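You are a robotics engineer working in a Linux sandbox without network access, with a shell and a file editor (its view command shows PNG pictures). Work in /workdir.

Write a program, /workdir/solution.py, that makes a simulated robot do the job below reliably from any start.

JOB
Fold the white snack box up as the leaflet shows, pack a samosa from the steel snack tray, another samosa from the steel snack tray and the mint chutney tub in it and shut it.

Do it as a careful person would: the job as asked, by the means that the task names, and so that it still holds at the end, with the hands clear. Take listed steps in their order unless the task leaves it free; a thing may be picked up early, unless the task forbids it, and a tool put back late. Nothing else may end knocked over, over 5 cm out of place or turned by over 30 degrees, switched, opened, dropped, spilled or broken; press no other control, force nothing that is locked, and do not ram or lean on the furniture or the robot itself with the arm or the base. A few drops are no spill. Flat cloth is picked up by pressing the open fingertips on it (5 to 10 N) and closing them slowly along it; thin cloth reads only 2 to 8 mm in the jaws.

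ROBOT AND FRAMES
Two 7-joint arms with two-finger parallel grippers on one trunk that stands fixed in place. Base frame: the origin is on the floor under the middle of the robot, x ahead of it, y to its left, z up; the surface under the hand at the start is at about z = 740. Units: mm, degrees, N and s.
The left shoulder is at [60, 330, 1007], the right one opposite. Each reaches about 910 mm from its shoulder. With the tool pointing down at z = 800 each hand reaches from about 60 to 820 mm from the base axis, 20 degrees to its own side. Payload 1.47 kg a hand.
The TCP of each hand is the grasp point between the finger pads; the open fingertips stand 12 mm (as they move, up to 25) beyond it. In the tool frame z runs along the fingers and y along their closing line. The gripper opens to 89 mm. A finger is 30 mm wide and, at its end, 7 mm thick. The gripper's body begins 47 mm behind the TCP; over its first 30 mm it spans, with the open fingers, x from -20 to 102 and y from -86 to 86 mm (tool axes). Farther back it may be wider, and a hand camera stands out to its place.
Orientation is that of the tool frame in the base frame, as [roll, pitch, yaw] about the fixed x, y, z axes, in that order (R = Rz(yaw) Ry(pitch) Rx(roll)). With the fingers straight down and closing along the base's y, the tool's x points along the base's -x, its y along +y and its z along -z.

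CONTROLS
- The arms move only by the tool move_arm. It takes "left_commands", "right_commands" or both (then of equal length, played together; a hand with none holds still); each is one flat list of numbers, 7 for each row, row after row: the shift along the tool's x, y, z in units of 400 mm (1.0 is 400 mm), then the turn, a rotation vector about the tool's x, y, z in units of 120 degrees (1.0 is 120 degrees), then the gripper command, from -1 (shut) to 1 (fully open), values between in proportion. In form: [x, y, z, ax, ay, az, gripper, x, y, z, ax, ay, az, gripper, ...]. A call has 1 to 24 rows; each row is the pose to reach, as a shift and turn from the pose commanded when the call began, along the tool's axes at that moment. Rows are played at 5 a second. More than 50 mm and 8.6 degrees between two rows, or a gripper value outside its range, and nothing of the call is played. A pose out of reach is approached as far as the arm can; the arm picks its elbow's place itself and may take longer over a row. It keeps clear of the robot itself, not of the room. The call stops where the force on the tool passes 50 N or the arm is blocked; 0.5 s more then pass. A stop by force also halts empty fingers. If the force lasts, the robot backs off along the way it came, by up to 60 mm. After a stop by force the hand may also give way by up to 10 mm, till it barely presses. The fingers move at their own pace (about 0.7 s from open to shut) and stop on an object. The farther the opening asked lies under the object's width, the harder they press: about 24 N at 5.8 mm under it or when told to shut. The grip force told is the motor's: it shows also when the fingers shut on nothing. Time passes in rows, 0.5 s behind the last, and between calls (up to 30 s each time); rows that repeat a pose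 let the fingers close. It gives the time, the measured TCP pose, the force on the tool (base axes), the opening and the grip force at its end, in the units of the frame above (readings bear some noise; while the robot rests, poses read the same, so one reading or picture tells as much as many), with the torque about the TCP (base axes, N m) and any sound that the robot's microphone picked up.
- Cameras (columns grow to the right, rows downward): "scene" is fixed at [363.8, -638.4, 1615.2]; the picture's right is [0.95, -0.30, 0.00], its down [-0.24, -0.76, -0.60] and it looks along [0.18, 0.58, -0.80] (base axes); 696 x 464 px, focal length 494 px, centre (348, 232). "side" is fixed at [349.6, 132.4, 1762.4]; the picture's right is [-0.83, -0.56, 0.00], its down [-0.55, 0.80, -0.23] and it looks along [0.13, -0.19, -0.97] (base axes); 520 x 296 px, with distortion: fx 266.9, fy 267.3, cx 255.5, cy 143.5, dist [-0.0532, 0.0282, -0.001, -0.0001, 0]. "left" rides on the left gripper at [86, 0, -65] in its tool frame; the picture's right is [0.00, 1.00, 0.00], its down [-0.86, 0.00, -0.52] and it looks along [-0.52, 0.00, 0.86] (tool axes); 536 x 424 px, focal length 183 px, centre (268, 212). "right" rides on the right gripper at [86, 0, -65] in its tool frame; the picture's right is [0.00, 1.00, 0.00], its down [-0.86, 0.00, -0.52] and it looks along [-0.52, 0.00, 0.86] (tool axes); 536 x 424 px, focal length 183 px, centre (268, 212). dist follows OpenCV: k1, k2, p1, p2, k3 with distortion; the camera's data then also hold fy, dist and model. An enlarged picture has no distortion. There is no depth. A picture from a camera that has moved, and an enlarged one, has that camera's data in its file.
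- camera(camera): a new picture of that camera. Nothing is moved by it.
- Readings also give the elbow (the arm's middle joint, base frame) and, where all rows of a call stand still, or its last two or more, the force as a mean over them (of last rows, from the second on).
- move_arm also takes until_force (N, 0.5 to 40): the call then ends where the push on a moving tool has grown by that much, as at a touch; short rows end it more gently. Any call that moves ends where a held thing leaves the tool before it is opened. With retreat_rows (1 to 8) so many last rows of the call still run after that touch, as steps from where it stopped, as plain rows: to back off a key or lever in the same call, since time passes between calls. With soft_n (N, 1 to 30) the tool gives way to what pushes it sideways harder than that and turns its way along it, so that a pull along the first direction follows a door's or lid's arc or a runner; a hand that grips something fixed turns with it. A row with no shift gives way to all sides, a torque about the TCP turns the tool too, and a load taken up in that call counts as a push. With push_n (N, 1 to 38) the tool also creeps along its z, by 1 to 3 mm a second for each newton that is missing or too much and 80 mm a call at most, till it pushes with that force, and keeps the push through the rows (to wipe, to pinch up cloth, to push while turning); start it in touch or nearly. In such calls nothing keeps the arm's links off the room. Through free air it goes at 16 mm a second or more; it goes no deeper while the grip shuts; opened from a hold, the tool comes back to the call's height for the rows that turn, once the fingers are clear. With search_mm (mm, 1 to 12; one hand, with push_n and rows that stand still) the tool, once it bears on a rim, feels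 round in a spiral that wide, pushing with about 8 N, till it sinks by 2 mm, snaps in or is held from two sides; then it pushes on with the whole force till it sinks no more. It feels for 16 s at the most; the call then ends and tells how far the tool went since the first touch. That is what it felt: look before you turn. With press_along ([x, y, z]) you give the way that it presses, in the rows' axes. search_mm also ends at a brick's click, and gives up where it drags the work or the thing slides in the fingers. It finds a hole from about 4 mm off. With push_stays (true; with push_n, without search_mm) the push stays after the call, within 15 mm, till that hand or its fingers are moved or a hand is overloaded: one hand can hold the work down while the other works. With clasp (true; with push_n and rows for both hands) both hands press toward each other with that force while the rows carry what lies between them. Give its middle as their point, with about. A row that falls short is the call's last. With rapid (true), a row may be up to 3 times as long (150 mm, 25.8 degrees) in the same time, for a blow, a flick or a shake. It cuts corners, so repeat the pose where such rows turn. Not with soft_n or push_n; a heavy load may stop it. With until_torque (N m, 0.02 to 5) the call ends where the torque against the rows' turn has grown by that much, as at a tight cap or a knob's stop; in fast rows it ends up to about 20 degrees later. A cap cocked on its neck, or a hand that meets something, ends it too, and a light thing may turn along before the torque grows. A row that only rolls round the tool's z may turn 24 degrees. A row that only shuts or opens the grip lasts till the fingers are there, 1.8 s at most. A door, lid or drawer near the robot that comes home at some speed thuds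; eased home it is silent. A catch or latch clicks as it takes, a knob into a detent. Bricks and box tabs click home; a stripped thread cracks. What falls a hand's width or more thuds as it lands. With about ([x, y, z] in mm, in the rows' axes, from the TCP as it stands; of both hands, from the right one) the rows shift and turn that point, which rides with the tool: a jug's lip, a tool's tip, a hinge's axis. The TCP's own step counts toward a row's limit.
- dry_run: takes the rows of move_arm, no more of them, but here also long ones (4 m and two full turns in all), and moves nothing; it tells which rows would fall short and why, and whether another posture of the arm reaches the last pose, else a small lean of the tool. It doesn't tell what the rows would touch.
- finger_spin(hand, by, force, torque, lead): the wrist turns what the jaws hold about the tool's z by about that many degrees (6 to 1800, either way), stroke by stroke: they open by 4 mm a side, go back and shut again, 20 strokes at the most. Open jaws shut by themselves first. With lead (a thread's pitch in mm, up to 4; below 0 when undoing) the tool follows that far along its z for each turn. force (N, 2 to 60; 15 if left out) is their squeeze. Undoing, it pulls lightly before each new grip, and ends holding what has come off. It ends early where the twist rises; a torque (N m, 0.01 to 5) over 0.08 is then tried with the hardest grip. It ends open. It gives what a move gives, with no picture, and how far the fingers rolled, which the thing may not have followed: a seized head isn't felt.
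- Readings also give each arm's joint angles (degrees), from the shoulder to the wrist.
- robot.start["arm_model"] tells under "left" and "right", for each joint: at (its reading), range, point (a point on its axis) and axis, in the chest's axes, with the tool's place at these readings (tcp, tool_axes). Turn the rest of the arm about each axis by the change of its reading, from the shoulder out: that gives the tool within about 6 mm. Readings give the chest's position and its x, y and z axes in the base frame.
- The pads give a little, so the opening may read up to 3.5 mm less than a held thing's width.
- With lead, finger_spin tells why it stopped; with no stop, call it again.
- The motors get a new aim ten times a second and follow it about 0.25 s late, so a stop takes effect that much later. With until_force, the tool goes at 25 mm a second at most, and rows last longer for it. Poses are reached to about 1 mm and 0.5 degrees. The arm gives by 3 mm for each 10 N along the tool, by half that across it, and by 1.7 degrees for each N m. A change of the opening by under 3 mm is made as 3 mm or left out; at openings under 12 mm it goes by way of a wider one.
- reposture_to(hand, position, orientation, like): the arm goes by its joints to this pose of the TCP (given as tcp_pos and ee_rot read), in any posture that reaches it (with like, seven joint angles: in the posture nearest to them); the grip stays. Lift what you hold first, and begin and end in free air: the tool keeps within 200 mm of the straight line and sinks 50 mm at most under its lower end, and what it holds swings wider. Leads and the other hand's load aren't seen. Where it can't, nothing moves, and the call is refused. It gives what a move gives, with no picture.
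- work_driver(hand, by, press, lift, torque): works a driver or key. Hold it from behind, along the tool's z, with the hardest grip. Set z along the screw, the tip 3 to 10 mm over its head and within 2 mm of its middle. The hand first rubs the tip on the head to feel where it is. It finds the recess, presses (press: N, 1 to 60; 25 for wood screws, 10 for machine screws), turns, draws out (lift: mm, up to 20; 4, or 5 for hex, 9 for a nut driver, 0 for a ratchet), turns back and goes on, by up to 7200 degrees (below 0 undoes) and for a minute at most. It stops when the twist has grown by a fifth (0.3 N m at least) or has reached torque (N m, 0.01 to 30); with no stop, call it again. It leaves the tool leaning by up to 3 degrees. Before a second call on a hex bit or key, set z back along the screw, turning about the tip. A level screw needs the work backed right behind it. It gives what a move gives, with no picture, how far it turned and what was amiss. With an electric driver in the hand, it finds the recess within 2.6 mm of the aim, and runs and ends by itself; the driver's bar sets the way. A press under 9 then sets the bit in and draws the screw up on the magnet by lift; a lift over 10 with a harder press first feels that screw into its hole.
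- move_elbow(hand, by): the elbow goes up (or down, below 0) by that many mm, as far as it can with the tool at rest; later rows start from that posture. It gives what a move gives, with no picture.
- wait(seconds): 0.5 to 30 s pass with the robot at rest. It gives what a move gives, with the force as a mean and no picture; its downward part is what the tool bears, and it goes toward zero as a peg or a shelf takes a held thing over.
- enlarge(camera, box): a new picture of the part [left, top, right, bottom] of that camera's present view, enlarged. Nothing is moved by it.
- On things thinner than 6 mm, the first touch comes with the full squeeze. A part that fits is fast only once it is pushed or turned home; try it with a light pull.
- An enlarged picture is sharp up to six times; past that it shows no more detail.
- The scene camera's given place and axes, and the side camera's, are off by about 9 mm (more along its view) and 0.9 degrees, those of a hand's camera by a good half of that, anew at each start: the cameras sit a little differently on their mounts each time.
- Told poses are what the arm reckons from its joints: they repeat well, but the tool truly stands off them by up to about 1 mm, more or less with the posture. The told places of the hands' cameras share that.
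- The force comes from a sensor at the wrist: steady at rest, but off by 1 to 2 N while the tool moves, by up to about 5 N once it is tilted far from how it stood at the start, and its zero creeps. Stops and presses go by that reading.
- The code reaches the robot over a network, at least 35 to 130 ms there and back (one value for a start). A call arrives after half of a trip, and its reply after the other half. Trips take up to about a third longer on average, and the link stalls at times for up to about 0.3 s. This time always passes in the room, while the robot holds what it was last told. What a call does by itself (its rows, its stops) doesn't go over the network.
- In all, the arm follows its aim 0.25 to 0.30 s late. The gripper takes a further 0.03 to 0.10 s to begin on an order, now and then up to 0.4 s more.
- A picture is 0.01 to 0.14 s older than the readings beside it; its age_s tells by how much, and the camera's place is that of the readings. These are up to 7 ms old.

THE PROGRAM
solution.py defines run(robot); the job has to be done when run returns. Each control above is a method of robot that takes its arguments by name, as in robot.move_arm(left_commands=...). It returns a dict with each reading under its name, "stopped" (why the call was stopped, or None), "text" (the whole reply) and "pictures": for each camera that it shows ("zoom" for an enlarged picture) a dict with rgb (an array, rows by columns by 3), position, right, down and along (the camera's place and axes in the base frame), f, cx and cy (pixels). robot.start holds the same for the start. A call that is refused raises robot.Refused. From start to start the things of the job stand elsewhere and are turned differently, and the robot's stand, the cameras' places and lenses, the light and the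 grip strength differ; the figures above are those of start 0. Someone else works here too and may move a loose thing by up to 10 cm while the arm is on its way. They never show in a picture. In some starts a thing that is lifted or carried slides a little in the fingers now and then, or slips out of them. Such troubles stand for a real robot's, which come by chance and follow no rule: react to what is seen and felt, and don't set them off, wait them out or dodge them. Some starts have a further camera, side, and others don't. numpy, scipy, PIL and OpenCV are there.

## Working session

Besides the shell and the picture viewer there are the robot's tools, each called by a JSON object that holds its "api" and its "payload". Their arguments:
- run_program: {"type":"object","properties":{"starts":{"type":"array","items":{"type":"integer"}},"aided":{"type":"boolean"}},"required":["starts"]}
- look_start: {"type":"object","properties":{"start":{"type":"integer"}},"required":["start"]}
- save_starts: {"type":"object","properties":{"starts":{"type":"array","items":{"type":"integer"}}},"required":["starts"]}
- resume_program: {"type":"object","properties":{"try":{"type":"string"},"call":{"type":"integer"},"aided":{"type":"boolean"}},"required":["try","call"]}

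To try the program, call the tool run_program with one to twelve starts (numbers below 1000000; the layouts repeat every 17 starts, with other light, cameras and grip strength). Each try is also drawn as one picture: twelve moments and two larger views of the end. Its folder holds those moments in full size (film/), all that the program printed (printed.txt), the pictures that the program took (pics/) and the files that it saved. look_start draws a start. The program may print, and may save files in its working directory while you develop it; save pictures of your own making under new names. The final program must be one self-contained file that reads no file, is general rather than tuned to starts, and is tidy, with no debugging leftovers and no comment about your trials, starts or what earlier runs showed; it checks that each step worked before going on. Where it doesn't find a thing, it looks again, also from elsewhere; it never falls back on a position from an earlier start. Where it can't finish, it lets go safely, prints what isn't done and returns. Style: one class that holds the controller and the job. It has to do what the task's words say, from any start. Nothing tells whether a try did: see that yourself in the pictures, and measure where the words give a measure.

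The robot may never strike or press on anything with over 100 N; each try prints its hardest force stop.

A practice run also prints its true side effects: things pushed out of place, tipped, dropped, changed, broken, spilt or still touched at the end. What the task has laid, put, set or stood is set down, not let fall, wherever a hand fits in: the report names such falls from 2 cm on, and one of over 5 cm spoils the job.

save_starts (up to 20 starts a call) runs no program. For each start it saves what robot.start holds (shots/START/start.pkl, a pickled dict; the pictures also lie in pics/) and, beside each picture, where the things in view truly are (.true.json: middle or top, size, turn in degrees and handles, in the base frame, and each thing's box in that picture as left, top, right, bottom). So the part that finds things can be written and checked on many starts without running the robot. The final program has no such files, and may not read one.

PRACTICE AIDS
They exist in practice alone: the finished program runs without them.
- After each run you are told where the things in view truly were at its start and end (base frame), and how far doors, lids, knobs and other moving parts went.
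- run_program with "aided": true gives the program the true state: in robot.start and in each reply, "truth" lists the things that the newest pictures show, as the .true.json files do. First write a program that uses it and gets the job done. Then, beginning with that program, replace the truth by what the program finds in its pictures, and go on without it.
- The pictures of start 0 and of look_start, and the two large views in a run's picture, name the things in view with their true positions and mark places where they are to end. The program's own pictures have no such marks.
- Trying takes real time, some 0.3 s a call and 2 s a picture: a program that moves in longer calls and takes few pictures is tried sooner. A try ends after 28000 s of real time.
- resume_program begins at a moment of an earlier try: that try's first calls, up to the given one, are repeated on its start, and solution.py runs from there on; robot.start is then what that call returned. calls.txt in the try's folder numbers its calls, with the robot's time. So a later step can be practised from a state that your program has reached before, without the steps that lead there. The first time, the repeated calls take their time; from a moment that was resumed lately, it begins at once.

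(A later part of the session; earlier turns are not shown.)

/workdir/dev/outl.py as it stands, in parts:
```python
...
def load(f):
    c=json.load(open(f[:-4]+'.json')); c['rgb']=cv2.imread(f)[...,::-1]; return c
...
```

View /workdir/v/a.png

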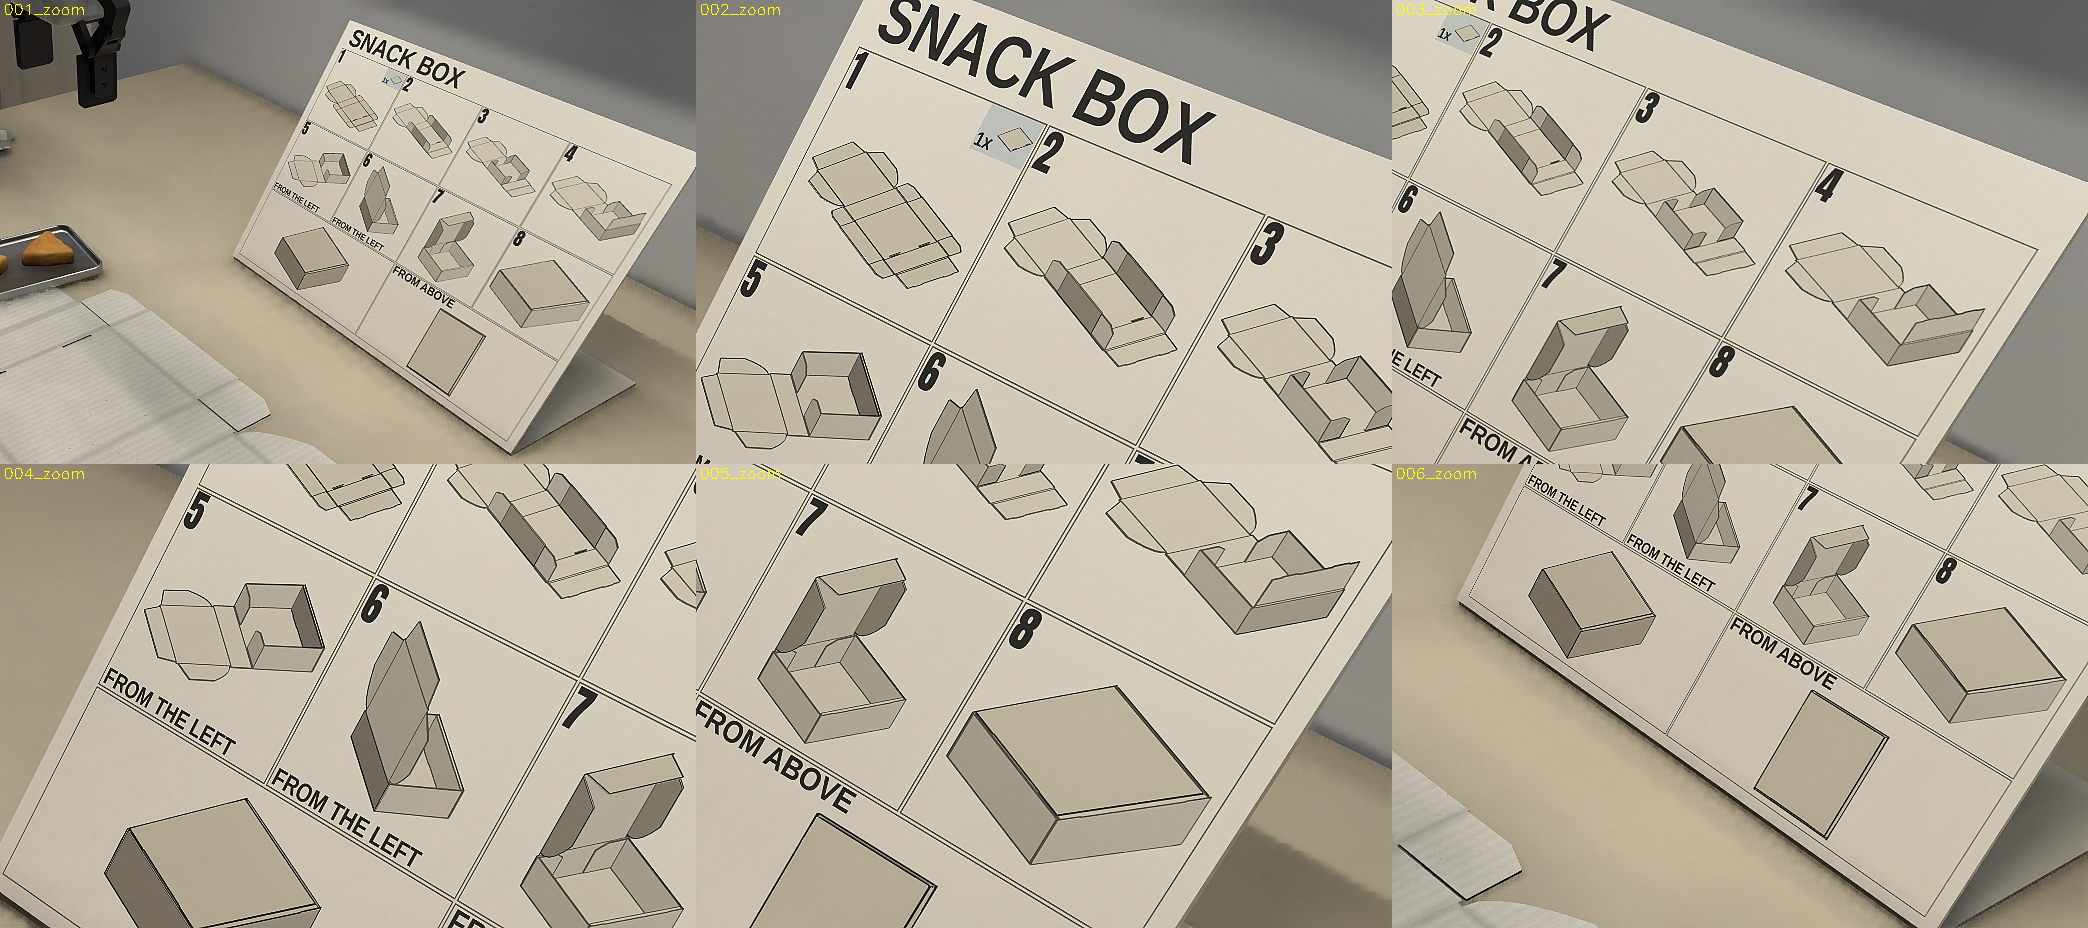

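```bash
cd /workdir; ls runs/014_start6 runs/014_start6/film; cat runs/014_start6/printed.txt | cut -c1-200; tail -30 runs/014_start6/calls.txt | cut -c1-200
```

```text
runs/014_start6:
calls.txt
film
film.png
pics
printed.txt
solution.py

runs/014_start6/film:
00_0s.png
01_14s.png
02_33s.png
03_45s.png
04_58s.png
05_75s.png
06_99s.png
07_111s.png
08_128s.png
09_146s.png
10_177s.png
11_208s.png
press t 17.2 | l p[629.4 -17.9 765.4] F[-2.2  1.3  8.4] w0.0 | r p[ 658.  -297.3  765.9] F[-1.8  0.5  7.6] w0.0
dragged t 21.8 | l p[467.3 -18.1 765.8] F[2.9 0.5 7. ] w0.0 | r p[ 466.7 -296.2  765.9] F[ 2.9 -0.3  7.9] w0.0
 ANG  [483.0, -82.0, 741.0] -177.0 0
dragged t 23.7 | l p[424.7 -18.1 765.7] F[3.1 0.6 7.9] w0.0 | r p[ 405.6 -295.9  766. ] F[ 2.5 -0.1  6.6] w0.0
 ANG  [451.0, -84.0, 741.0] -179.0 0
dragged t 24.7 | l p[414.1 -17.8 765.6] F[2.  1.  7.3] w0.0 | r p[ 390.  -295.6  766.1] F[ 2.6 -0.3  7.2] w0.0
 ANG  [443.0, -84.0, 741.0] -180.0 0
dragged t 25.5 | l p[413.3 -18.2 765.7] F[2.6 0.9 8.5] w0.0 | r p[ 386.5 -295.9  765.9] F[3.  1.1 6.8] w0.0
 ANG  [442.0, -85.0, 741.0] 180.0 0
SHORT left 5.0 mm 0.3 deg [101.9, 27.7, -61.1, 119.8, 31.7, 50.4, 118.2] []
SHORT right 6.7 mm 0.4 deg [30.1, -17.5, -25.3, 156.3, -11.5, 40.1, 8.6] []
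hold t 33.4 | l p[306.  -35.1 822.7] F[0.2 0.  0.2] w60.1 | r p[ 504.5 -153.8  765.6] F[-6.1 -2.2 19.8] w0.0
 ANG LLW:0 [444.0, -84.0, 741.0] 180.0 0
in [148.9 -50.1  -4.9] F [ 3.  -0.3  0.2] M -25 ang 0.0 tilt 0 [445.0, -84.0, 741.0]
5 [148.1 -50.1  -0.1] F [ 1.7 -1.  -0.7] M 34 ang 4.6 tilt 0 [445.0, -84.0, 741.0]
10 [147.  -50.1   5.2] F [ 2.3 -0.8 -1.1] M 66 ang 9.9 tilt 0 [446.0, -83.0, 741.0]
15 [145.9 -50.    9.1] F [ 2.5 -0.7 -1.4] M 93 ang 14.1 tilt 0 [446.0, -83.0, 741.0]
20 [144.4 -50.1  14.5] F [ 2.1 -0.6 -1.2] M 89 ang 19.2 tilt 0 [446.0, -83.0, 741.0]
25 [143.  -50.3  18.5] F [ 3.  -1.2 -1. ] M 101 ang 22.4 tilt 0 [447.0, -83.0, 741.0]
30 [140.8 -50.2  23.4] F [ 2.8 -1.4 -0.6] M 93 ang 27.9 tilt 0 [447.0, -83.0, 741.0]
push [133.2 -48.7  22.2] F [ 6.8 -1.1  2. ] M 76 ang 34.1 tilt 0 [449.0, -83.0, 741.0]
released [160.4 -49.6  21.2] F [ 0.1 -0.2  0.1] M -4 ang 12.9 tilt 0 [449.0, -83.0, 741.0]
30 [136.9 -50.9  21.5] F [11.6 -3.8  5. ] M 45 ang 31.3 tilt 0 [454.0, -83.0, 741.0]
50 [123.5 -49.7  32.1] F [ 3.8 -0.5  1.8] M 72 ang 53.4 tilt 0 [454.0, -83.0, 741.0]
70 [110.  -50.5  38.8] F [1.9 0.4 0.9] M 62 ang 69.9 tilt 0 [454.0, -83.0, 741.0]
back [154.5 -50.1  10.4] F [-0.4  0.1  0.3] M -22 ang 33.9 tilt 0 [454.0, -83.0, 741.0]
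5s [154.6 -50.3  10. ] F [-0.3 -0.2  0.1] M -9 ang 33.9 tilt 0 [454.0, -82.0, 741.0]
50 [121.3 -50.   32.2] F [ 0.8 -0.7 -0.3] M 34 ang 57.8 tilt 0 [454.0, -82.0, 741.0]
70 [109.8 -50.   38.6] F [ 1.6 -0.7  0.6] M 52 ang 70.7 tilt 0 [454.0, -82.0, 741.0]
90 [ 95.7 -50.1  41.4] F [1.2 0.1 0.3] M 49 ang 85.5 tilt 0 [454.0, -82.0, 741.0]
back [154.7 -50.2  10.5] F [-0.3  0.1  0.2] M -15 ang 42.3 tilt 0 [454.0, -82.0, 741.0]
5s [154.7 -50.3  10.4] F [-0.4  0.   0.1] M -8 ang 42.2 tilt 0 [454.0, -82.0, 741.0]
70 [109.5 -50.1  38.8] F [0.8 0.1 0.2] M 29 ang 71.4 tilt 0 [453.0, -82.0, 741.0]
90 [ 96.3 -50.   40.9] F [ 0.9 -0.5  0.1] M 37 ang 85.3 tilt 0 [453.0, -82.0, 741.0]
110 [ 82.2 -49.9  39. ] F [1.3 0.8 0.8] M 62 ang 103.6 tilt 0 [453.0, -82.0, 741.0]
back [154.7 -49.8  10. ] F [-0.2 -0.   0.5] M -31 ang 51.9 tilt 0 [453.0, -82.0, 741.0]
5s [154.6 -50.    9.9] F [-0.2 -0.   0.2] M -17 ang 51.9 tilt 0 [453.0, -82.0, 741.0]
90 [ 96.  -49.4  41.1] F [ 0.7 -0.2  0.1] M 29 ang 85.7 tilt 0 [453.0, -82.0, 741.0]
110 [ 82.5 -50.   39.2] F [1.7 0.4 0.6] M 73 ang 103.2 tilt 0 [453.0, -82.0, 741.0]
130 [ 70.2 -49.8  32.2] F [ 1.4 -0.3  0.9] M 71 ang 123.4 tilt 0 [453.0, -82.0, 741.0]
back [154.7 -49.8   9.9] F [-0.4 -0.1  0.1] M -10 ang 62.7 tilt 0 [453.0, -82.0, 741.0]
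5s [154.7 -49.8   9.8] F [-0.4  0.   0.1] M -8 ang 62.2 tilt 0 [453.0, -82.0, 741.0]
110 [ 82.6 -49.4  38.9] F [ 0.8 -0.5  0.5] M 37 ang 103.9 tilt 0 [453.0, -81.0, 741.0]
130 [ 70.4 -50.   32.3] F [0.9 0.6 1.2] M 60 ang 123.3 tilt 0 [453.0, -81.0, 741.0]
150 [ 61.5 -49.9  23.1] F [ 2.7 -1.1  4.8] M 230 ang 142.3 tilt 0 [453.0, -81.0, 741.0]
back [154.  -49.9  10.3] F [-0.7  0.1  0.2] M -19 ang 68.5 tilt 0 [453.0, -81.0, 741.0]
5s [154.1 -49.9  10.3] F [-0.6 -0.1  0.2] M -21 ang 68.3 tilt 0 [453.0, -81.0, 741.0]
130 [ 70.  -49.5  31.5] F [0.5 0.5 0.6] M 31 ang 125.1 tilt 0 [453.0, -81.0, 741.0]
150 [ 61.6 -49.6  23.4] F [ 2.  -1.2  5. ] M 219 ang 142.2 tilt 0 [453.0, -81.0, 741.0]
170 [ 56.1 -49.6  14.5] F [ 4.6 -4.  15.3] M 679 ang 157.0 tilt 0 [453.0, -81.0, 741.0]
back [153.5 -49.6  10.6] F [-2.8 -0.4 -0.2] M -18 ang 74.9 tilt 0 [452.0, -82.0, 741.0]
5s [154.2 -49.3  10.5] F [-2.5  0.1  0.1] M -30 ang 74.6 tilt 0 [452.0, -82.0, 741.0]
30s [154.4 -49.4  10.5] F [-1.4  0.4  0. ] M -17 ang 75.8 tilt 0 [451.0, -81.0, 741.0]
51 107.4 s move_arm
52 109.2 s move_arm
53 111.0 s move_arm
54 112.9 s move_arm
55 114.7 s move_arm
56 116.5 s move_arm
57 121.4 s move_arm
58 127.0 s wait
59 128.2 s move_arm
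60 129.9 s move_arm
61 131.7 s move_arm
62 133.5 s move_arm
63 135.3 s move_arm
64 137.1 s move_arm
65 138.8 s move_arm
66 140.6 s move_arm
67 145.6 s move_arm
68 151.4 s wait
69 152.6 s move_arm
70 154.3 s move_arm
71 156.1 s move_arm
72 157.9 s move_arm
73 159.7 s move_arm
74 161.5 s move_arm
75 163.2 s move_arm
76 165.0 s move_arm
77 166.8 s move_arm
78 171.8 s move_arm
79 177.3 s wait
80 207.9 s wait
```

```bash
cd /workdir; cat dev/topv.py; python - <<'E'
import json,glob
for s in range(17):
    T={}
    its=[]
    for f in glob.glob(f'shots/{s}/pics/*.true.json'):
        for t in json.load(open(f))['things']:
            if t['name'] in('samosa',):
                if t['centre'] not in its: its.append(t['centre'])
            T[t['name']]=t
    b=T['white snack box'];tr=T.get('steel snack tray',{});tb=T.get('mint chutney tub',{})
    print(s,b['centre'][:2],b['yaw'],'tray',tr.get('centre'),tr.get('yaw'),'tub',tb.get('centre'),its,[k for k in T if 'box' not in k and k not in('samosa','mint chutney tub','steel snack tray')])
E
```

```text
import pickle,numpy as np,cv2,json,glob
def proj(c,P):
    d=P-np.array(c['position']); z=d@np.array(c['along']); u=d@np.array(c['right'])/z; v=d@np.array(c['down'])/z
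    if 'dist' in c:
        k1,k2,p1,p2,k3=c['dist']; r=u*u+v*v; f=1+k1*r+k2*r*r+k3*r**3
        u,v=u*f+2*p1*u*v+p2*(r+2*u*u),v*f+p1*(r+2*v*v)+2*p2*u*v
    return np.where(z>1,u*c['f']+c['cx'],-1e3),np.where(z>1,v*c.get('fy',c['f'])+c['cy'],-1e3)
def top(c,x0=100,x1=1000,y0=-750,y1=600,res=2.5,z=741):
    X,Y=np.meshgrid(np.arange(x1,x0,-res),np.arange(y1,y0,-res),indexing='ij')
    u,v=proj(c,np.dstack([X,Y,X*0+z]))
    return cv2.remap(np.ascontiguousarray(c['rgb'][...,::-1]),u.astype('f'),v.astype('f'),cv2.INTER_LINEAR)
if __name__=='__main__':
    ims=[]
    for s in range(17):
        d=pickle.load(open(f'shots/{s}/start.pkl','rb'))
        r=top(d['pictures']['right']); l=top(d['pictures']['left'])
        ym=(d['left_tcp_pos'][1]+d['right_tcp_pos'][1])/2+60
        k=int((600-ym)/2.5); r[:,:k]=l[:,:k]
        for x in range(200,1000,100): cv2.line(r,(0,int((1000-x)/2.5)),(540,int((1000-x)/2.5)),(0,160,0),1); cv2.putText(r,str(x),(0,int((1000-x)/2.5)),0,0.35,(0,255,255))
        for y in (-400,0,400): cv2.line(r,(int((600-y)/2.5),0),(int((600-y)/2.5),360),(0,160,0),1)
        cv2.putText(r,str(s),(40,25),0,0.8,(0,255,255),2); ims.append(r)
    ims.append(ims[0]*0)
    for k in range(2): cv2.imwrite(f'v/top{k}.png',np.vstack([np.hstack(ims[9*k+3*i:9*k+3*i+3]) for i in range(3)]))
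0 [499.0, -129.0] -158.0 tray [571.0, 159.0, 747.0] 34.0 tub [520.0, 233.0, 757.0] [[565.0, 157.0, 756.0], [617.0, 91.0, 756.0]] []
1 [440.0, -241.0] 180.0 tray [449.0, 92.0, 746.0] -57.0 tub [524.0, 141.0, 756.0] [[380.0, 48.0, 754.0], [447.0, 98.0, 754.0]] []
2 [384.0, -26.0] -178.0 tray [402.0, 225.0, 747.0] 83.0 tub [313.0, 236.0, 757.0] [[483.0, 213.0, 756.0], [400.0, 219.0, 756.0]] ['roti cloth']
3 [382.0, -186.0] -174.0 tray [570.0, 199.0, 746.0] 34.0 tub [520.0, 274.0, 756.0] [[564.0, 197.0, 754.0], [615.0, 131.0, 754.0]] []
4 [408.0, -214.0] -175.0 tray [556.0, 205.0, 746.0] 69.0 tub [472.0, 237.0, 756.0] [[552.0, 200.0, 754.0], [632.0, 175.0, 754.0]] []
5 [509.0, -240.0] -20.0 tray [540.0, 187.0, 746.0] -104.0 tub [627.0, 165.0, 756.0] [[543.0, 192.0, 754.0], [461.0, 208.0, 754.0]] []
6 [595.0, -82.0] -174.0 tray [743.0, 190.0, 746.0] -139.0 tub [803.0, 123.0, 756.0] [[689.0, 252.0, 754.0], [748.0, 193.0, 754.0]] ['roti cloth']
7 [461.0, -237.0] 173.0 tray None None tub [674.0, 90.0, 756.0] [[590.0, 116.0, 754.0], [507.0, 131.0, 754.0]] []
8 [407.0, -139.0] 172.0 tray [617.0, 203.0, 746.0] 172.0 tub [605.0, 114.0, 756.0] [[629.0, 284.0, 754.0], [623.0, 200.0, 754.0]] []
9 [550.0, -69.0] 152.0 tray [552.0, 172.0, 747.0] -86.0 tub [642.0, 178.0, 757.0] [[470.0, 167.0, 756.0], [553.0, 178.0, 756.0]] []
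10 [452.0, -56.0] 152.0 tray [551.0, 245.0, 746.0] -134.0 tub [616.0, 183.0, 756.0] [[493.0, 303.0, 754.0], [556.0, 248.0, 754.0]] ['roti cloth']
11 [422.0, -239.0] -151.0 tray [394.0, 59.0, 746.0] -89.0 tub [484.0, 59.0, 756.0] [[312.0, 59.0, 754.0], [396.0, 64.0, 754.0]] []
12 [492.0, -145.0] 151.0 tray None None tub [588.0, 158.0, 756.0] [[585.0, 330.0, 754.0], [592.0, 247.0, 754.0]] []
13 [415.0, -154.0] 164.0 tray [487.0, 195.0, 746.0] -137.0 tub [548.0, 129.0, 756.0] [[432.0, 256.0, 754.0], [492.0, 198.0, 754.0]] []
14 [480.0, -107.0] 143.0 tray None None tub [699.0, 213.0, 756.0] [[617.0, 245.0, 754.0], [535.0, 267.0, 754.0]] []
15 [555.0, -158.0] 159.0 tray None None tub [647.0, 264.0, 756.0] [[765.0, 139.0, 754.0], [703.0, 196.0, 754.0]] []
16 [473.0, -171.0] 171.0 tray [618.0, 140.0, 746.0] 108.0 tub [532.0, 111.0, 756.0] [[618.0, 134.0, 754.0], [696.0, 164.0, 754.0]] []
```

View /workdir/v/top0.png

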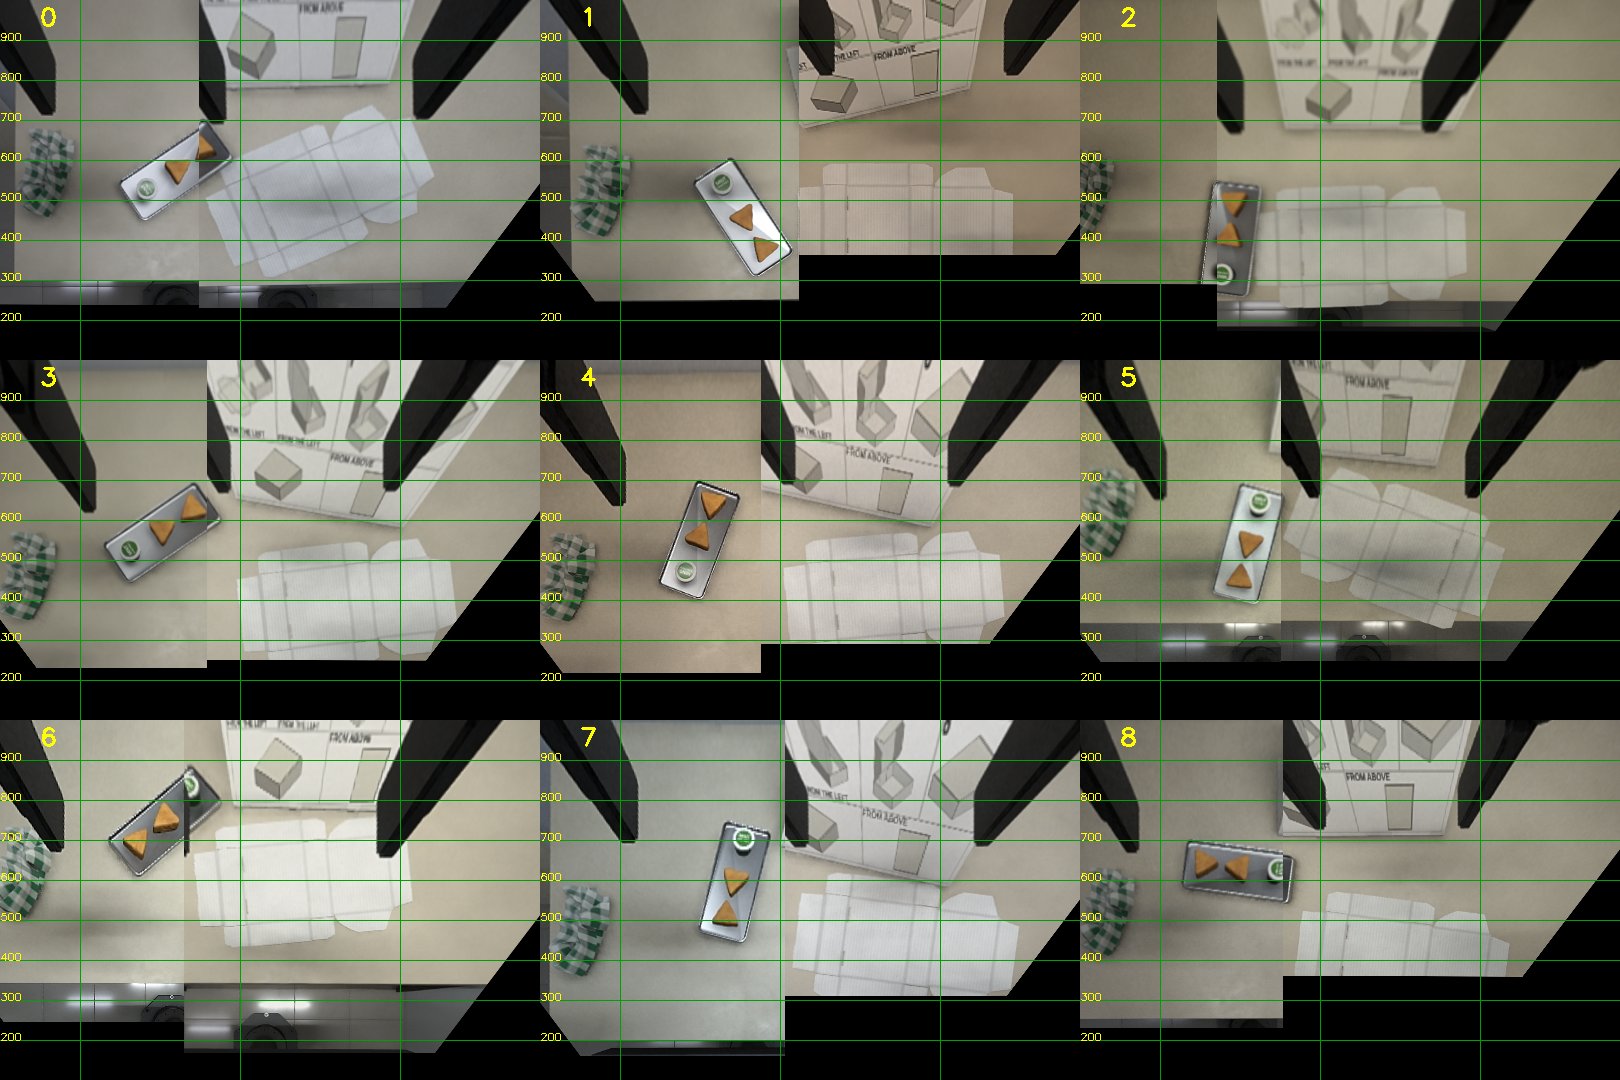

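```bash
cd /workdir; python - <<'E'
import pickle,json
d=pickle.load(open('shots/16/start.pkl','rb'))
print([k for k in d])
print(json.dumps(d['arm_model'])[:3500])
for s in range(17):
    d=pickle.load(open(f'shots/{s}/start.pkl','rb'))
    print(s,d['left_tcp_pos'],d['left_joint angles'],d['right_tcp_pos'],d['right_joint angles'],d['chest position'],list(d['pictures']))
E
```

```text
['stopped', 'text', 'time', 'left_tcp_pos', 'left_ee_rot', 'left_force', 'left_torque', 'left_grip_width', 'left_grip_force', 'left_joint angles', 'left_elbow', 'right_tcp_pos', 'right_ee_rot', 'right_force', 'right_torque', 'right_grip_width', 'right_grip_force', 'right_joint angles', 'right_elbow', 'chest position', 'chest axes', 'pictures', 'arm_model']
{"left": {"at": [39.51, -14.05, -14.03, 121.92, -3.59, 71.92, -152.95], "range": [[-175.0, 175.0], [-116.0, 118.0], [-175.0, 175.0], [-3.0, 181.0], [-175.0, 175.0], [-95.0, 178.0], [-175.0, 175.0]], "point": [[60.0, 330.0, 0.0], [60.0, 330.0, 0.0], [5.1, 375.3, 284.2], [51.3, 353.6, 296.6], [364.9, 199.3, 262.9], [364.9, 199.3, 262.9], [432.4, 164.9, 165.7]], "axis": [[0.0, 0.0, -1.0], [0.6362, 0.7715, 0.0], [0.1873, -0.1545, -0.9701], [0.4358, 0.8981, -0.0589], [-0.8463, 0.4312, 0.3129], [0.4542, 0.8909, 0.0006], [0.002, -0.0017, 1.0]], "slides": [false, false, false, false, false, false, false], "tcp": [432.1, 165.2, 15.9], "tool_axes": [[-1.0, -0.0007, 0.002], [-0.0006, 1.0, 0.0017], [-0.002, 0.0017, -1.0]]}, "right": {"at": [82.83, -22.63, -50.49, 121.51, -18.13, 74.19, -140.44], "range": [[-175.0, 175.0], [-116.0, 118.0], [-175.0, 175.0], [-3.0, 181.0], [-175.0, 175.0], [-95.0, 178.0], [-175.0, 175.0]], "point": [[60.0, -330.0, 0.0], [60.0, -330.0, 0.0], [45.9, -441.9, 270.4], [90.0, -416.3, 283.3], [374.3, -211.5, 260.5], [374.3,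 -211.5, 260.5], [432.8, -163.2, 163.4]], "axis": [[0.0, 0.0, 1.0], [-0.9922, 0.1248, 0.0], [-0.048, -0.3818, 0.923], [-0.5425, 0.7859, 0.2969], [0.7401, 0.6143, -0.2736], [-0.6392, 0.769, -0.0026], [0.0007, -0.0028, -1.0]], "slides": [false, false, false, false, false, false, false], "tcp": [432.9, -163.6, 13.6], "tool_axes": [[-1.0, -0.0031, -0.0007], [-0.0031, 1.0, -0.0028], [0.0007, -0.0028, -1.0]]}}
0 [451.8, 251.8, 1065.9] [67.4, -24.0, -45.8, 116.1, -17.1, 81.6, -153.3] [430.8, -168.2, 1020.6] [82.6, -23.9, -50.4, 122.2, -18.9, 74.5, -140.1] [-0.1, -0.1, 1007.0] ['scene', 'right', 'left', 'side']
1 [448.2, 114.1, 1024.4] [31.8, -6.6, -2.6, 114.6, -0.3, 71.9, -150.7] [564.5, -333.0, 1030.5] [108.6, -37.9, -86.0, 98.3, -37.9, 85.8, -153.1] [-0.1, -0.0, 1007.0] ['scene', 'right', 'left', 'side']
2 [481.6, 422.6, 999.0] [-85.3, -22.1, 64.4, 119.8, 21.0, 71.4, 150.4] [390.3, -31.3, 1078.3] [37.8, -6.5, 4.0, 105.8, 0.5, 80.7, -138.3] [0.1, -0.1, 1007.1] ['scene', 'right', 'left', 'side']
3 [424.1, 184.4, 1002.3] [38.5, -16.7, -15.0, 127.6, -4.5, 68.6, -154.2] [441.3, -140.5, 997.5] [67.0, -12.1, -37.6, 122.0, -8.0, 67.9, -146.9] [-0.0, -0.0, 1007.0] ['scene', 'right', 'left', 'side']
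4 [421.0, 192.0, 1027.3] [38.6, -18.4, -15.4, 125.0, -5.0, 73.0, -154.6] [477.0, -219.7, 977.7] [78.9, -15.7, -59.3, 123.1, -14.8, 65.8, -153.2] [-0.1, 0.1, 1006.9] ['scene', 'right', 'left', 'side']
5 [438.6, 222.6, 1002.5] [34.0, -16.6, -16.3, 127.4, -5.0, 68.6, -159.8] [437.3, -151.6, 986.7] [83.5, -18.5, -52.7, 124.7, -15.8, 67.7, -141.5] [-0.1, 0.2, 1007.0] ['scene', 'right', 'left', 'side']
6 [444.1, 251.6, 1015.1] [75.2, -30.1, -52.6, 124.8, -24.3, 76.0, -147.0] [380.2, -96.3, 1063.5] [50.2, -16.5, -12.1, 117.7, -3.5, 78.5, -140.7] [-0.1, 0.1, 1007.0] ['scene', 'right', 'left', 'side']
7 [376.4, 107.3, 1070.1] [44.3, -18.0, -7.7, 118.1, -2.4, 79.7, -142.6] [497.8, -257.2, 982.9] [82.4, -15.6, -67.4, 119.9, -15.7, 67.1, -158.0] [-0.0, 0.2, 1007.0] ['scene', 'right', 'left', 'side']
8 [429.0, 268.7, 1017.7] [30.8, -21.3, -18.4, 128.6, -7.0, 71.8, -164.2] [544.0, -204.2, 974.7] [-58.3, 36.2, 89.6, 106.9, -37.6, 76.3, -138.3] [0.0, 0.0, 1007.2] ['scene', 'right', 'left', 'side']
9 [409.3, 215.9, 1059.4] [37.3, -22.7, -15.7, 123.1, -6.1, 78.8, -156.1] [445.0, -126.6, 1028.4] [47.0, -8.8, -17.9, 115.9, -2.8, 72.5, -149.9] [-0.0, -0.0, 1007.1] ['scene', 'right', 'left', 'side']
10 [440.4, 339.7, 992.2] [63.2, -33.8, -53.7, 129.6, -27.8, 74.0, -157.0] [452.1, -99.2, 1027.8] [26.1, -4.6, 4.2, 112.0, 0.3, 72.6, -149.8] [0.1, 0.1, 1006.9] ['scene', 'right', 'left', 'side']
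11 [458.1, 65.9, 1017.9] [29.1, 0.0, 4.5, 108.5, 0.0, 71.5, -146.4] [433.7, -279.4, 996.6] [74.5, -36.8, -54.3, 129.4, -30.0, 76.2, -145.7] [0.1, 0.2, 1006.9] ['scene', 'right', 'left', 'side']
12 [405.0, 224.2, 1082.5] [60.6, -28.6, -33.1, 119.9, -15.3, 84.8, -147.9] [451.8, -100.7, 994.5] [30.2, -4.0, 0.1, 116.8, 0.1, 67.1, -149.7] [-0.1, 0.1, 1007.0] ['scene', 'right', 'left', 'side']
13 [432.3, 164.7, 1060.9] [39.7, -14.4, -13.8, 116.1, -3.5, 78.0, -152.9] [527.2, -234.1, 980.1] [-71.4, 19.6, 91.0, 112.9, -21.1, 68.7, -152.3] [0.1, 0.1, 1007.1] ['scene', 'right', 'left', 'side']
14 [377.6, 267.7, 1081.8] [51.5, -35.6, -28.5, 125.2, -16.1, 87.1, -151.5] [432.5, -164.1, 1064.6] [84.9, -24.0, -49.9, 114.8, -18.4, 81.6, -139.6] [0.1, -0.0, 1006.9] ['scene', 'right', 'left', 'side']
15 [328.4, 627.0, 1017.6] [-44.4, -14.9, -3.1, 124.0, -0.8, 70.9, 132.8] [439.4, -144.7, 1031.0] [83.4, -18.2, -50.3, 117.6, -14.4, 74.7, -141.7] [0.0, -0.1, 1007.1] ['scene', 'right', 'left', 'side']
16 [432.1, 165.2, 1023.0] [39.5, -14.1, -14.0, 121.9, -3.6, 71.9, -153.0] [432.9, -163.4, 1020.6] [82.8, -22.6, -50.5, 121.5, -18.1, 74.2, -140.4] [-0.0, 0.1, 1007.0] ['scene', 'right', 'left', 'side']
```

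```bash
cd /workdir; cat > dev/lib1.py <<'E'
import numpy as np, json, time
from scipy.spatial.transform import Rotation as Rot
np.set_printoptions(precision=1,suppress=True,linewidth=200)
def A(*a): return np.array(a,float)
def unit(v): return np.asarray(v,float)/np.linalg.norm(v)
def turn(ax,d): return Rot.from_rotvec(unit(ax)*np.radians(d)).as_matrix()
def cs(d): return np.cos(np.radians(d))
def sn(d): return np.sin(np.radians(d))
def wrap(d): return (d+180)%360-180
def heading(v): return np.degrees(np.arctan2(v[1],v[0]))
UP=A(0,0,1); TABLE=740.
H=('left','right')
SHOULDER={'left':A(60,330,1007),'right':A(60,-330,1007)}
def tip_length(w): return 12+np.sqrt(55**2-(w/2-9)**2)-42.04
class Bot:
    def __init__(s,robot):
        s.r=robot; s.last=robot.start; s.truth={}; s.nshort=0
        s.p={};s.R={};s.w={}
        s.note(robot.start)
        if 'left_tcp_pos' not in s.last: s.note(robot.wait(seconds=0.5))
        for h in H:
            s.sync(h); s.w[h]=0 if s.last[h+'_grip_force']>5 else s.last[h+'_grip_width']
        s.locate()
    def note(s,r):
        if 'left_tcp_pos' in r: s.last=r
        for t in r.get('truth') or []:
            s.truth[t['name'].replace('white snack box ','')]=t
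        return r
    def pos(s,h): return np.array(s.last[h+'_tcp_pos'],float)
    def rot(s,h): return Rot.from_euler('xyz',s.last[h+'_ee_rot'],degrees=True).as_matrix()
    def force(s,h): return np.array(s.last[h+'_force'],float)
    def sync(s,h): s.p[h]=s.pos(h); s.R[h]=s.rot(h)
    def rows(s,paths,step,rate):
        n=max(len(v) for v in paths.values())
        cur={h:(s.p[h],s.R[h],s.w[h]) for h in paths}; out={h:[] for h in paths}
        for i in range(n):
            nxt={}
            for h,v in paths.items():
                q=list(v[min(i,len(v)-1)])+[None]*3
                nxt[h]=tuple(cur[h][k] if q[k] is None else q[k] for k in range(3))
            rv={h:Rot.from_matrix(cur[h][1].T@nxt[h][1]).as_rotvec() for h in paths}
            m=max(1,*[int(np.ceil(max(np.linalg.norm(nxt[h][0]-cur[h][0])/step,np.degrees(np.linalg.norm(rv[h]))/rate)-1e-6)) for h in paths])
            for h in paths:
                for f in np.arange(1,m+1)/m:
                    out[h].append((cur[h][0]+(nxt[h][0]-cur[h][0])*f,cur[h][1]@Rot.from_rotvec(rv[h]*f).as_matrix(),cur[h][2]+(nxt[h][2]-cur[h][2])*f))
            cur=nxt
        return out
    def enc(s,h,rows):
        o=[]
        for p,R,w in rows:
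            o+=[*(s.R[h].T@(p-s.p[h])/400),*(np.degrees(Rot.from_matrix(s.R[h].T@R).as_rotvec())/120),np.clip(w/44.5-1,-1,1)]
        return [float(x) for x in o]
    def play(s,paths,step=45,rate=8.4,**kw):
        rows=s.rows(paths,step,rate); n=len(next(iter(rows.values())))
        per=int(np.ceil(n/np.ceil(n/24)))
        for i in range(0,n,per):
            j=min(n,i+per)
            r=s.note(s.r.move_arm(**{h+'_commands':s.enc(h,v[i:j]) for h,v in rows.items()},**kw))
            for h,v in rows.items(): s.p[h],s.R[h],s.w[h]=v[j-1]
            if r['stopped'] or 'push_n' in kw or 'soft_n' in kw:
                for h in rows: s.sync(h)
            for h in rows:
                e=np.linalg.norm(s.pos(h)-s.p[h]); a=np.degrees(Rot.from_matrix(s.rot(h).T@s.R[h]).magnitude())
                if e>3+0.6*np.linalg.norm(s.force(h)) or a>3.5:
                    print('SHORT',h,'%.1f mm %.1f deg'%(e,a),s.last[h+'_joint angles'],[l for l in r['text'].split('\n') if 'short' in l or 'reach' in l]); s.sync(h); s.nshort+=1
                    if s.nshort>3: raise SystemExit
            if r['stopped']:
                if 'until_force' not in kw: print('STOPPED',r['stopped']); raise SystemExit
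                return r
        return r
    def locate(s):
        T=s.truth;b=T['white snack box']
        s.c=np.array(b['centre'],float); s.c[2]=TABLE
        ey=A(-sn(b['yaw']),cs(b['yaw']),0); ex=np.cross(ey,UP)
        s.mirror=ex[0]>0
        s.B=np.column_stack([-ex if s.mirror else ex,ey,UP])
        s.F,s.K=('right','left') if ey[1]>0 else H
    def P(s,x,y,z): return s.c+s.B@A(x,y,z)
    def tool(s,at,u,cam,w,lean=0,nod=0):
        """at: lower pad edge of the finger toward heading u (box frame); cam: heading near which the camera lies"""
        a=s.B@A(cs(u),sn(u),0); x=np.cross(a,UP); x*=np.sign(x@s.B@A(cs(cam),sn(cam),0))
        z=-UP
        a,z=a*cs(lean)+z*sn(lean),z*cs(lean)-a*sn(lean)
        x,z=x*cs(nod)+z*sn(nod),z*cs(nod)-x*sn(nod)
        return (s.P(*at)-a*w/2-z*tip_length(w),np.column_stack([x,np.cross(z,x),z]),w)
    def twist(s,h,p,R):
        tilt=Rot.align_vectors([-UP],[R[:,2]])[0].as_matrix()
        return wrap(heading(tilt@R[:,0])-heading(p-SHOULDER[h])),Rot.from_matrix(tilt.T).as_rotvec()
    def route(s,h,goal,height):
        p0,R0=s.p[h],s.R[h]; p1,R1,w=goal
        a=A(p0[0],p0[1],max(p0[2],TABLE+height)); b=A(p1[0],p1[1],max(p1[2],TABLE+height))
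        t0,v0=s.twist(h,p0,R0); t1,v1=s.twist(h,p1,R1)
        j7=s.last[h+'_joint angles'][6]*(1 if h=='left' else -1)
        t0+=360*round((j7-t0)/360)
        out=[(a,R0,None)]
        for f in (.25,.5,.75,1):
            p=a+(b-a)*f; yaw=heading(p-SHOULDER[h])+t0+(t1-t0)*f
            out.append((p,Rot.from_rotvec(v0+(v1-v0)*f).as_matrix()@turn(UP,yaw)@np.diag([1.,-1,-1]),w))
        return out+[goal]
    def travel(s,goals,height=130): return s.play({h:s.route(h,g,height) for h,g in goals.items()})
    def tipat(s,h,u):
        R=s.rot(h); w=s.last[h+'_grip_width']; a=R[:,1]*np.sign(R[:,1]@s.B@A(cs(u),sn(u),0))
        return s.B.T@(s.pos(h)+a*w/2+R[:,2]*tip_length(w)-s.c)
    def show(s,tag='',**us):
        l=s.last
        print(tag,'t%.0f'%l['time'],*[f"| {h[0]} {s.tipat(h,us.get(h,0))} F{s.B.T@s.force(h)} w{l[h+'_grip_width']:.0f}" for h in H],s.ang())
    def ang(s):
        b=s.truth['white snack box']
        def nm(k):
            k=k.replace('left','near' if s.mirror else 'far').replace('right','far' if s.mirror else 'near')
            return {'lid':'lid','wall top':'top','inner wall':'inn','front wall':'front','back wall':'back'}.get(k) or ''.join(x[0] for x in k.split()).upper()
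        return '|| '+' '.join(nm(k)+':%.0f'%v['now'] for k,v in sorted(s.truth.items()) if 'now' in v and abs(v['now'])>0.9)+' @%d,%d,%d y%d t%d'%(*b['centre'],b['yaw'],b['tilt'])
    def look(s,*cams):
        for c in cams or ('scene',): s.note(s.r.camera(camera=c))
E
cat > dev/e7.py <<'E'
def run(robot):
    b=Bot(robot); W=22; Y=0
    side={'left':-1,'right':1}
    def pad(h,x,z): 
        sg=side[h]; return b.tool((sg*x,Y,z),90-90*sg,90 if h=='left' else -90,W,lean=7)
    def both(pts,**kw): return b.play({h:[pad(h,*q) for q in pts] for h in H},**kw)
    def show(t): b.show(t,left=180,right=0)
    b.travel({h:pad(h,160,8) for h in H}); show('over'); print([b.last[h+'_joint angles'] for h in H])
    z0={}
    for h in H:
        b.play({h:[pad(h,160,-5)]},step=2,until_force=2); show('touch'); z0[h]=b.tipat(h,90-90*side[h])[2]
    z0=max(z0.values())
    both([(160,z0)]); b.look('left','right','scene')
    both([(152,z0),(148,z0)],step=2); show('squeezed')
    for a in (3,6,10,15,20,30,40):
        both([(96+56*cs(a)-4+2.5*a/40,z0+56*sn(a))],step=1.5); show(a)
    for x in (130,120,108,96):
        both([(x,38)],step=4); show(x)
    b.look('left','right','scene')
    both([(150,38)],step=8); show('released'); b.look('left','right','scene'); show('')
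E
cat dev/mk.sh; sh dev/mk.sh dev/lib1.py dev/e7.py; python -c "import solution"
```

```text
#!/bin/bash
cd /workdir/dev; cat "$@" > ../solution.py
cat: dev/lib1.py: No such file or directory
cat: dev/e7.py: No such file or directory
```

```bash
cd /workdir; sh dev/mk.sh lib1.py e7.py; python -c "import solution"
```

```text
(no output)
```

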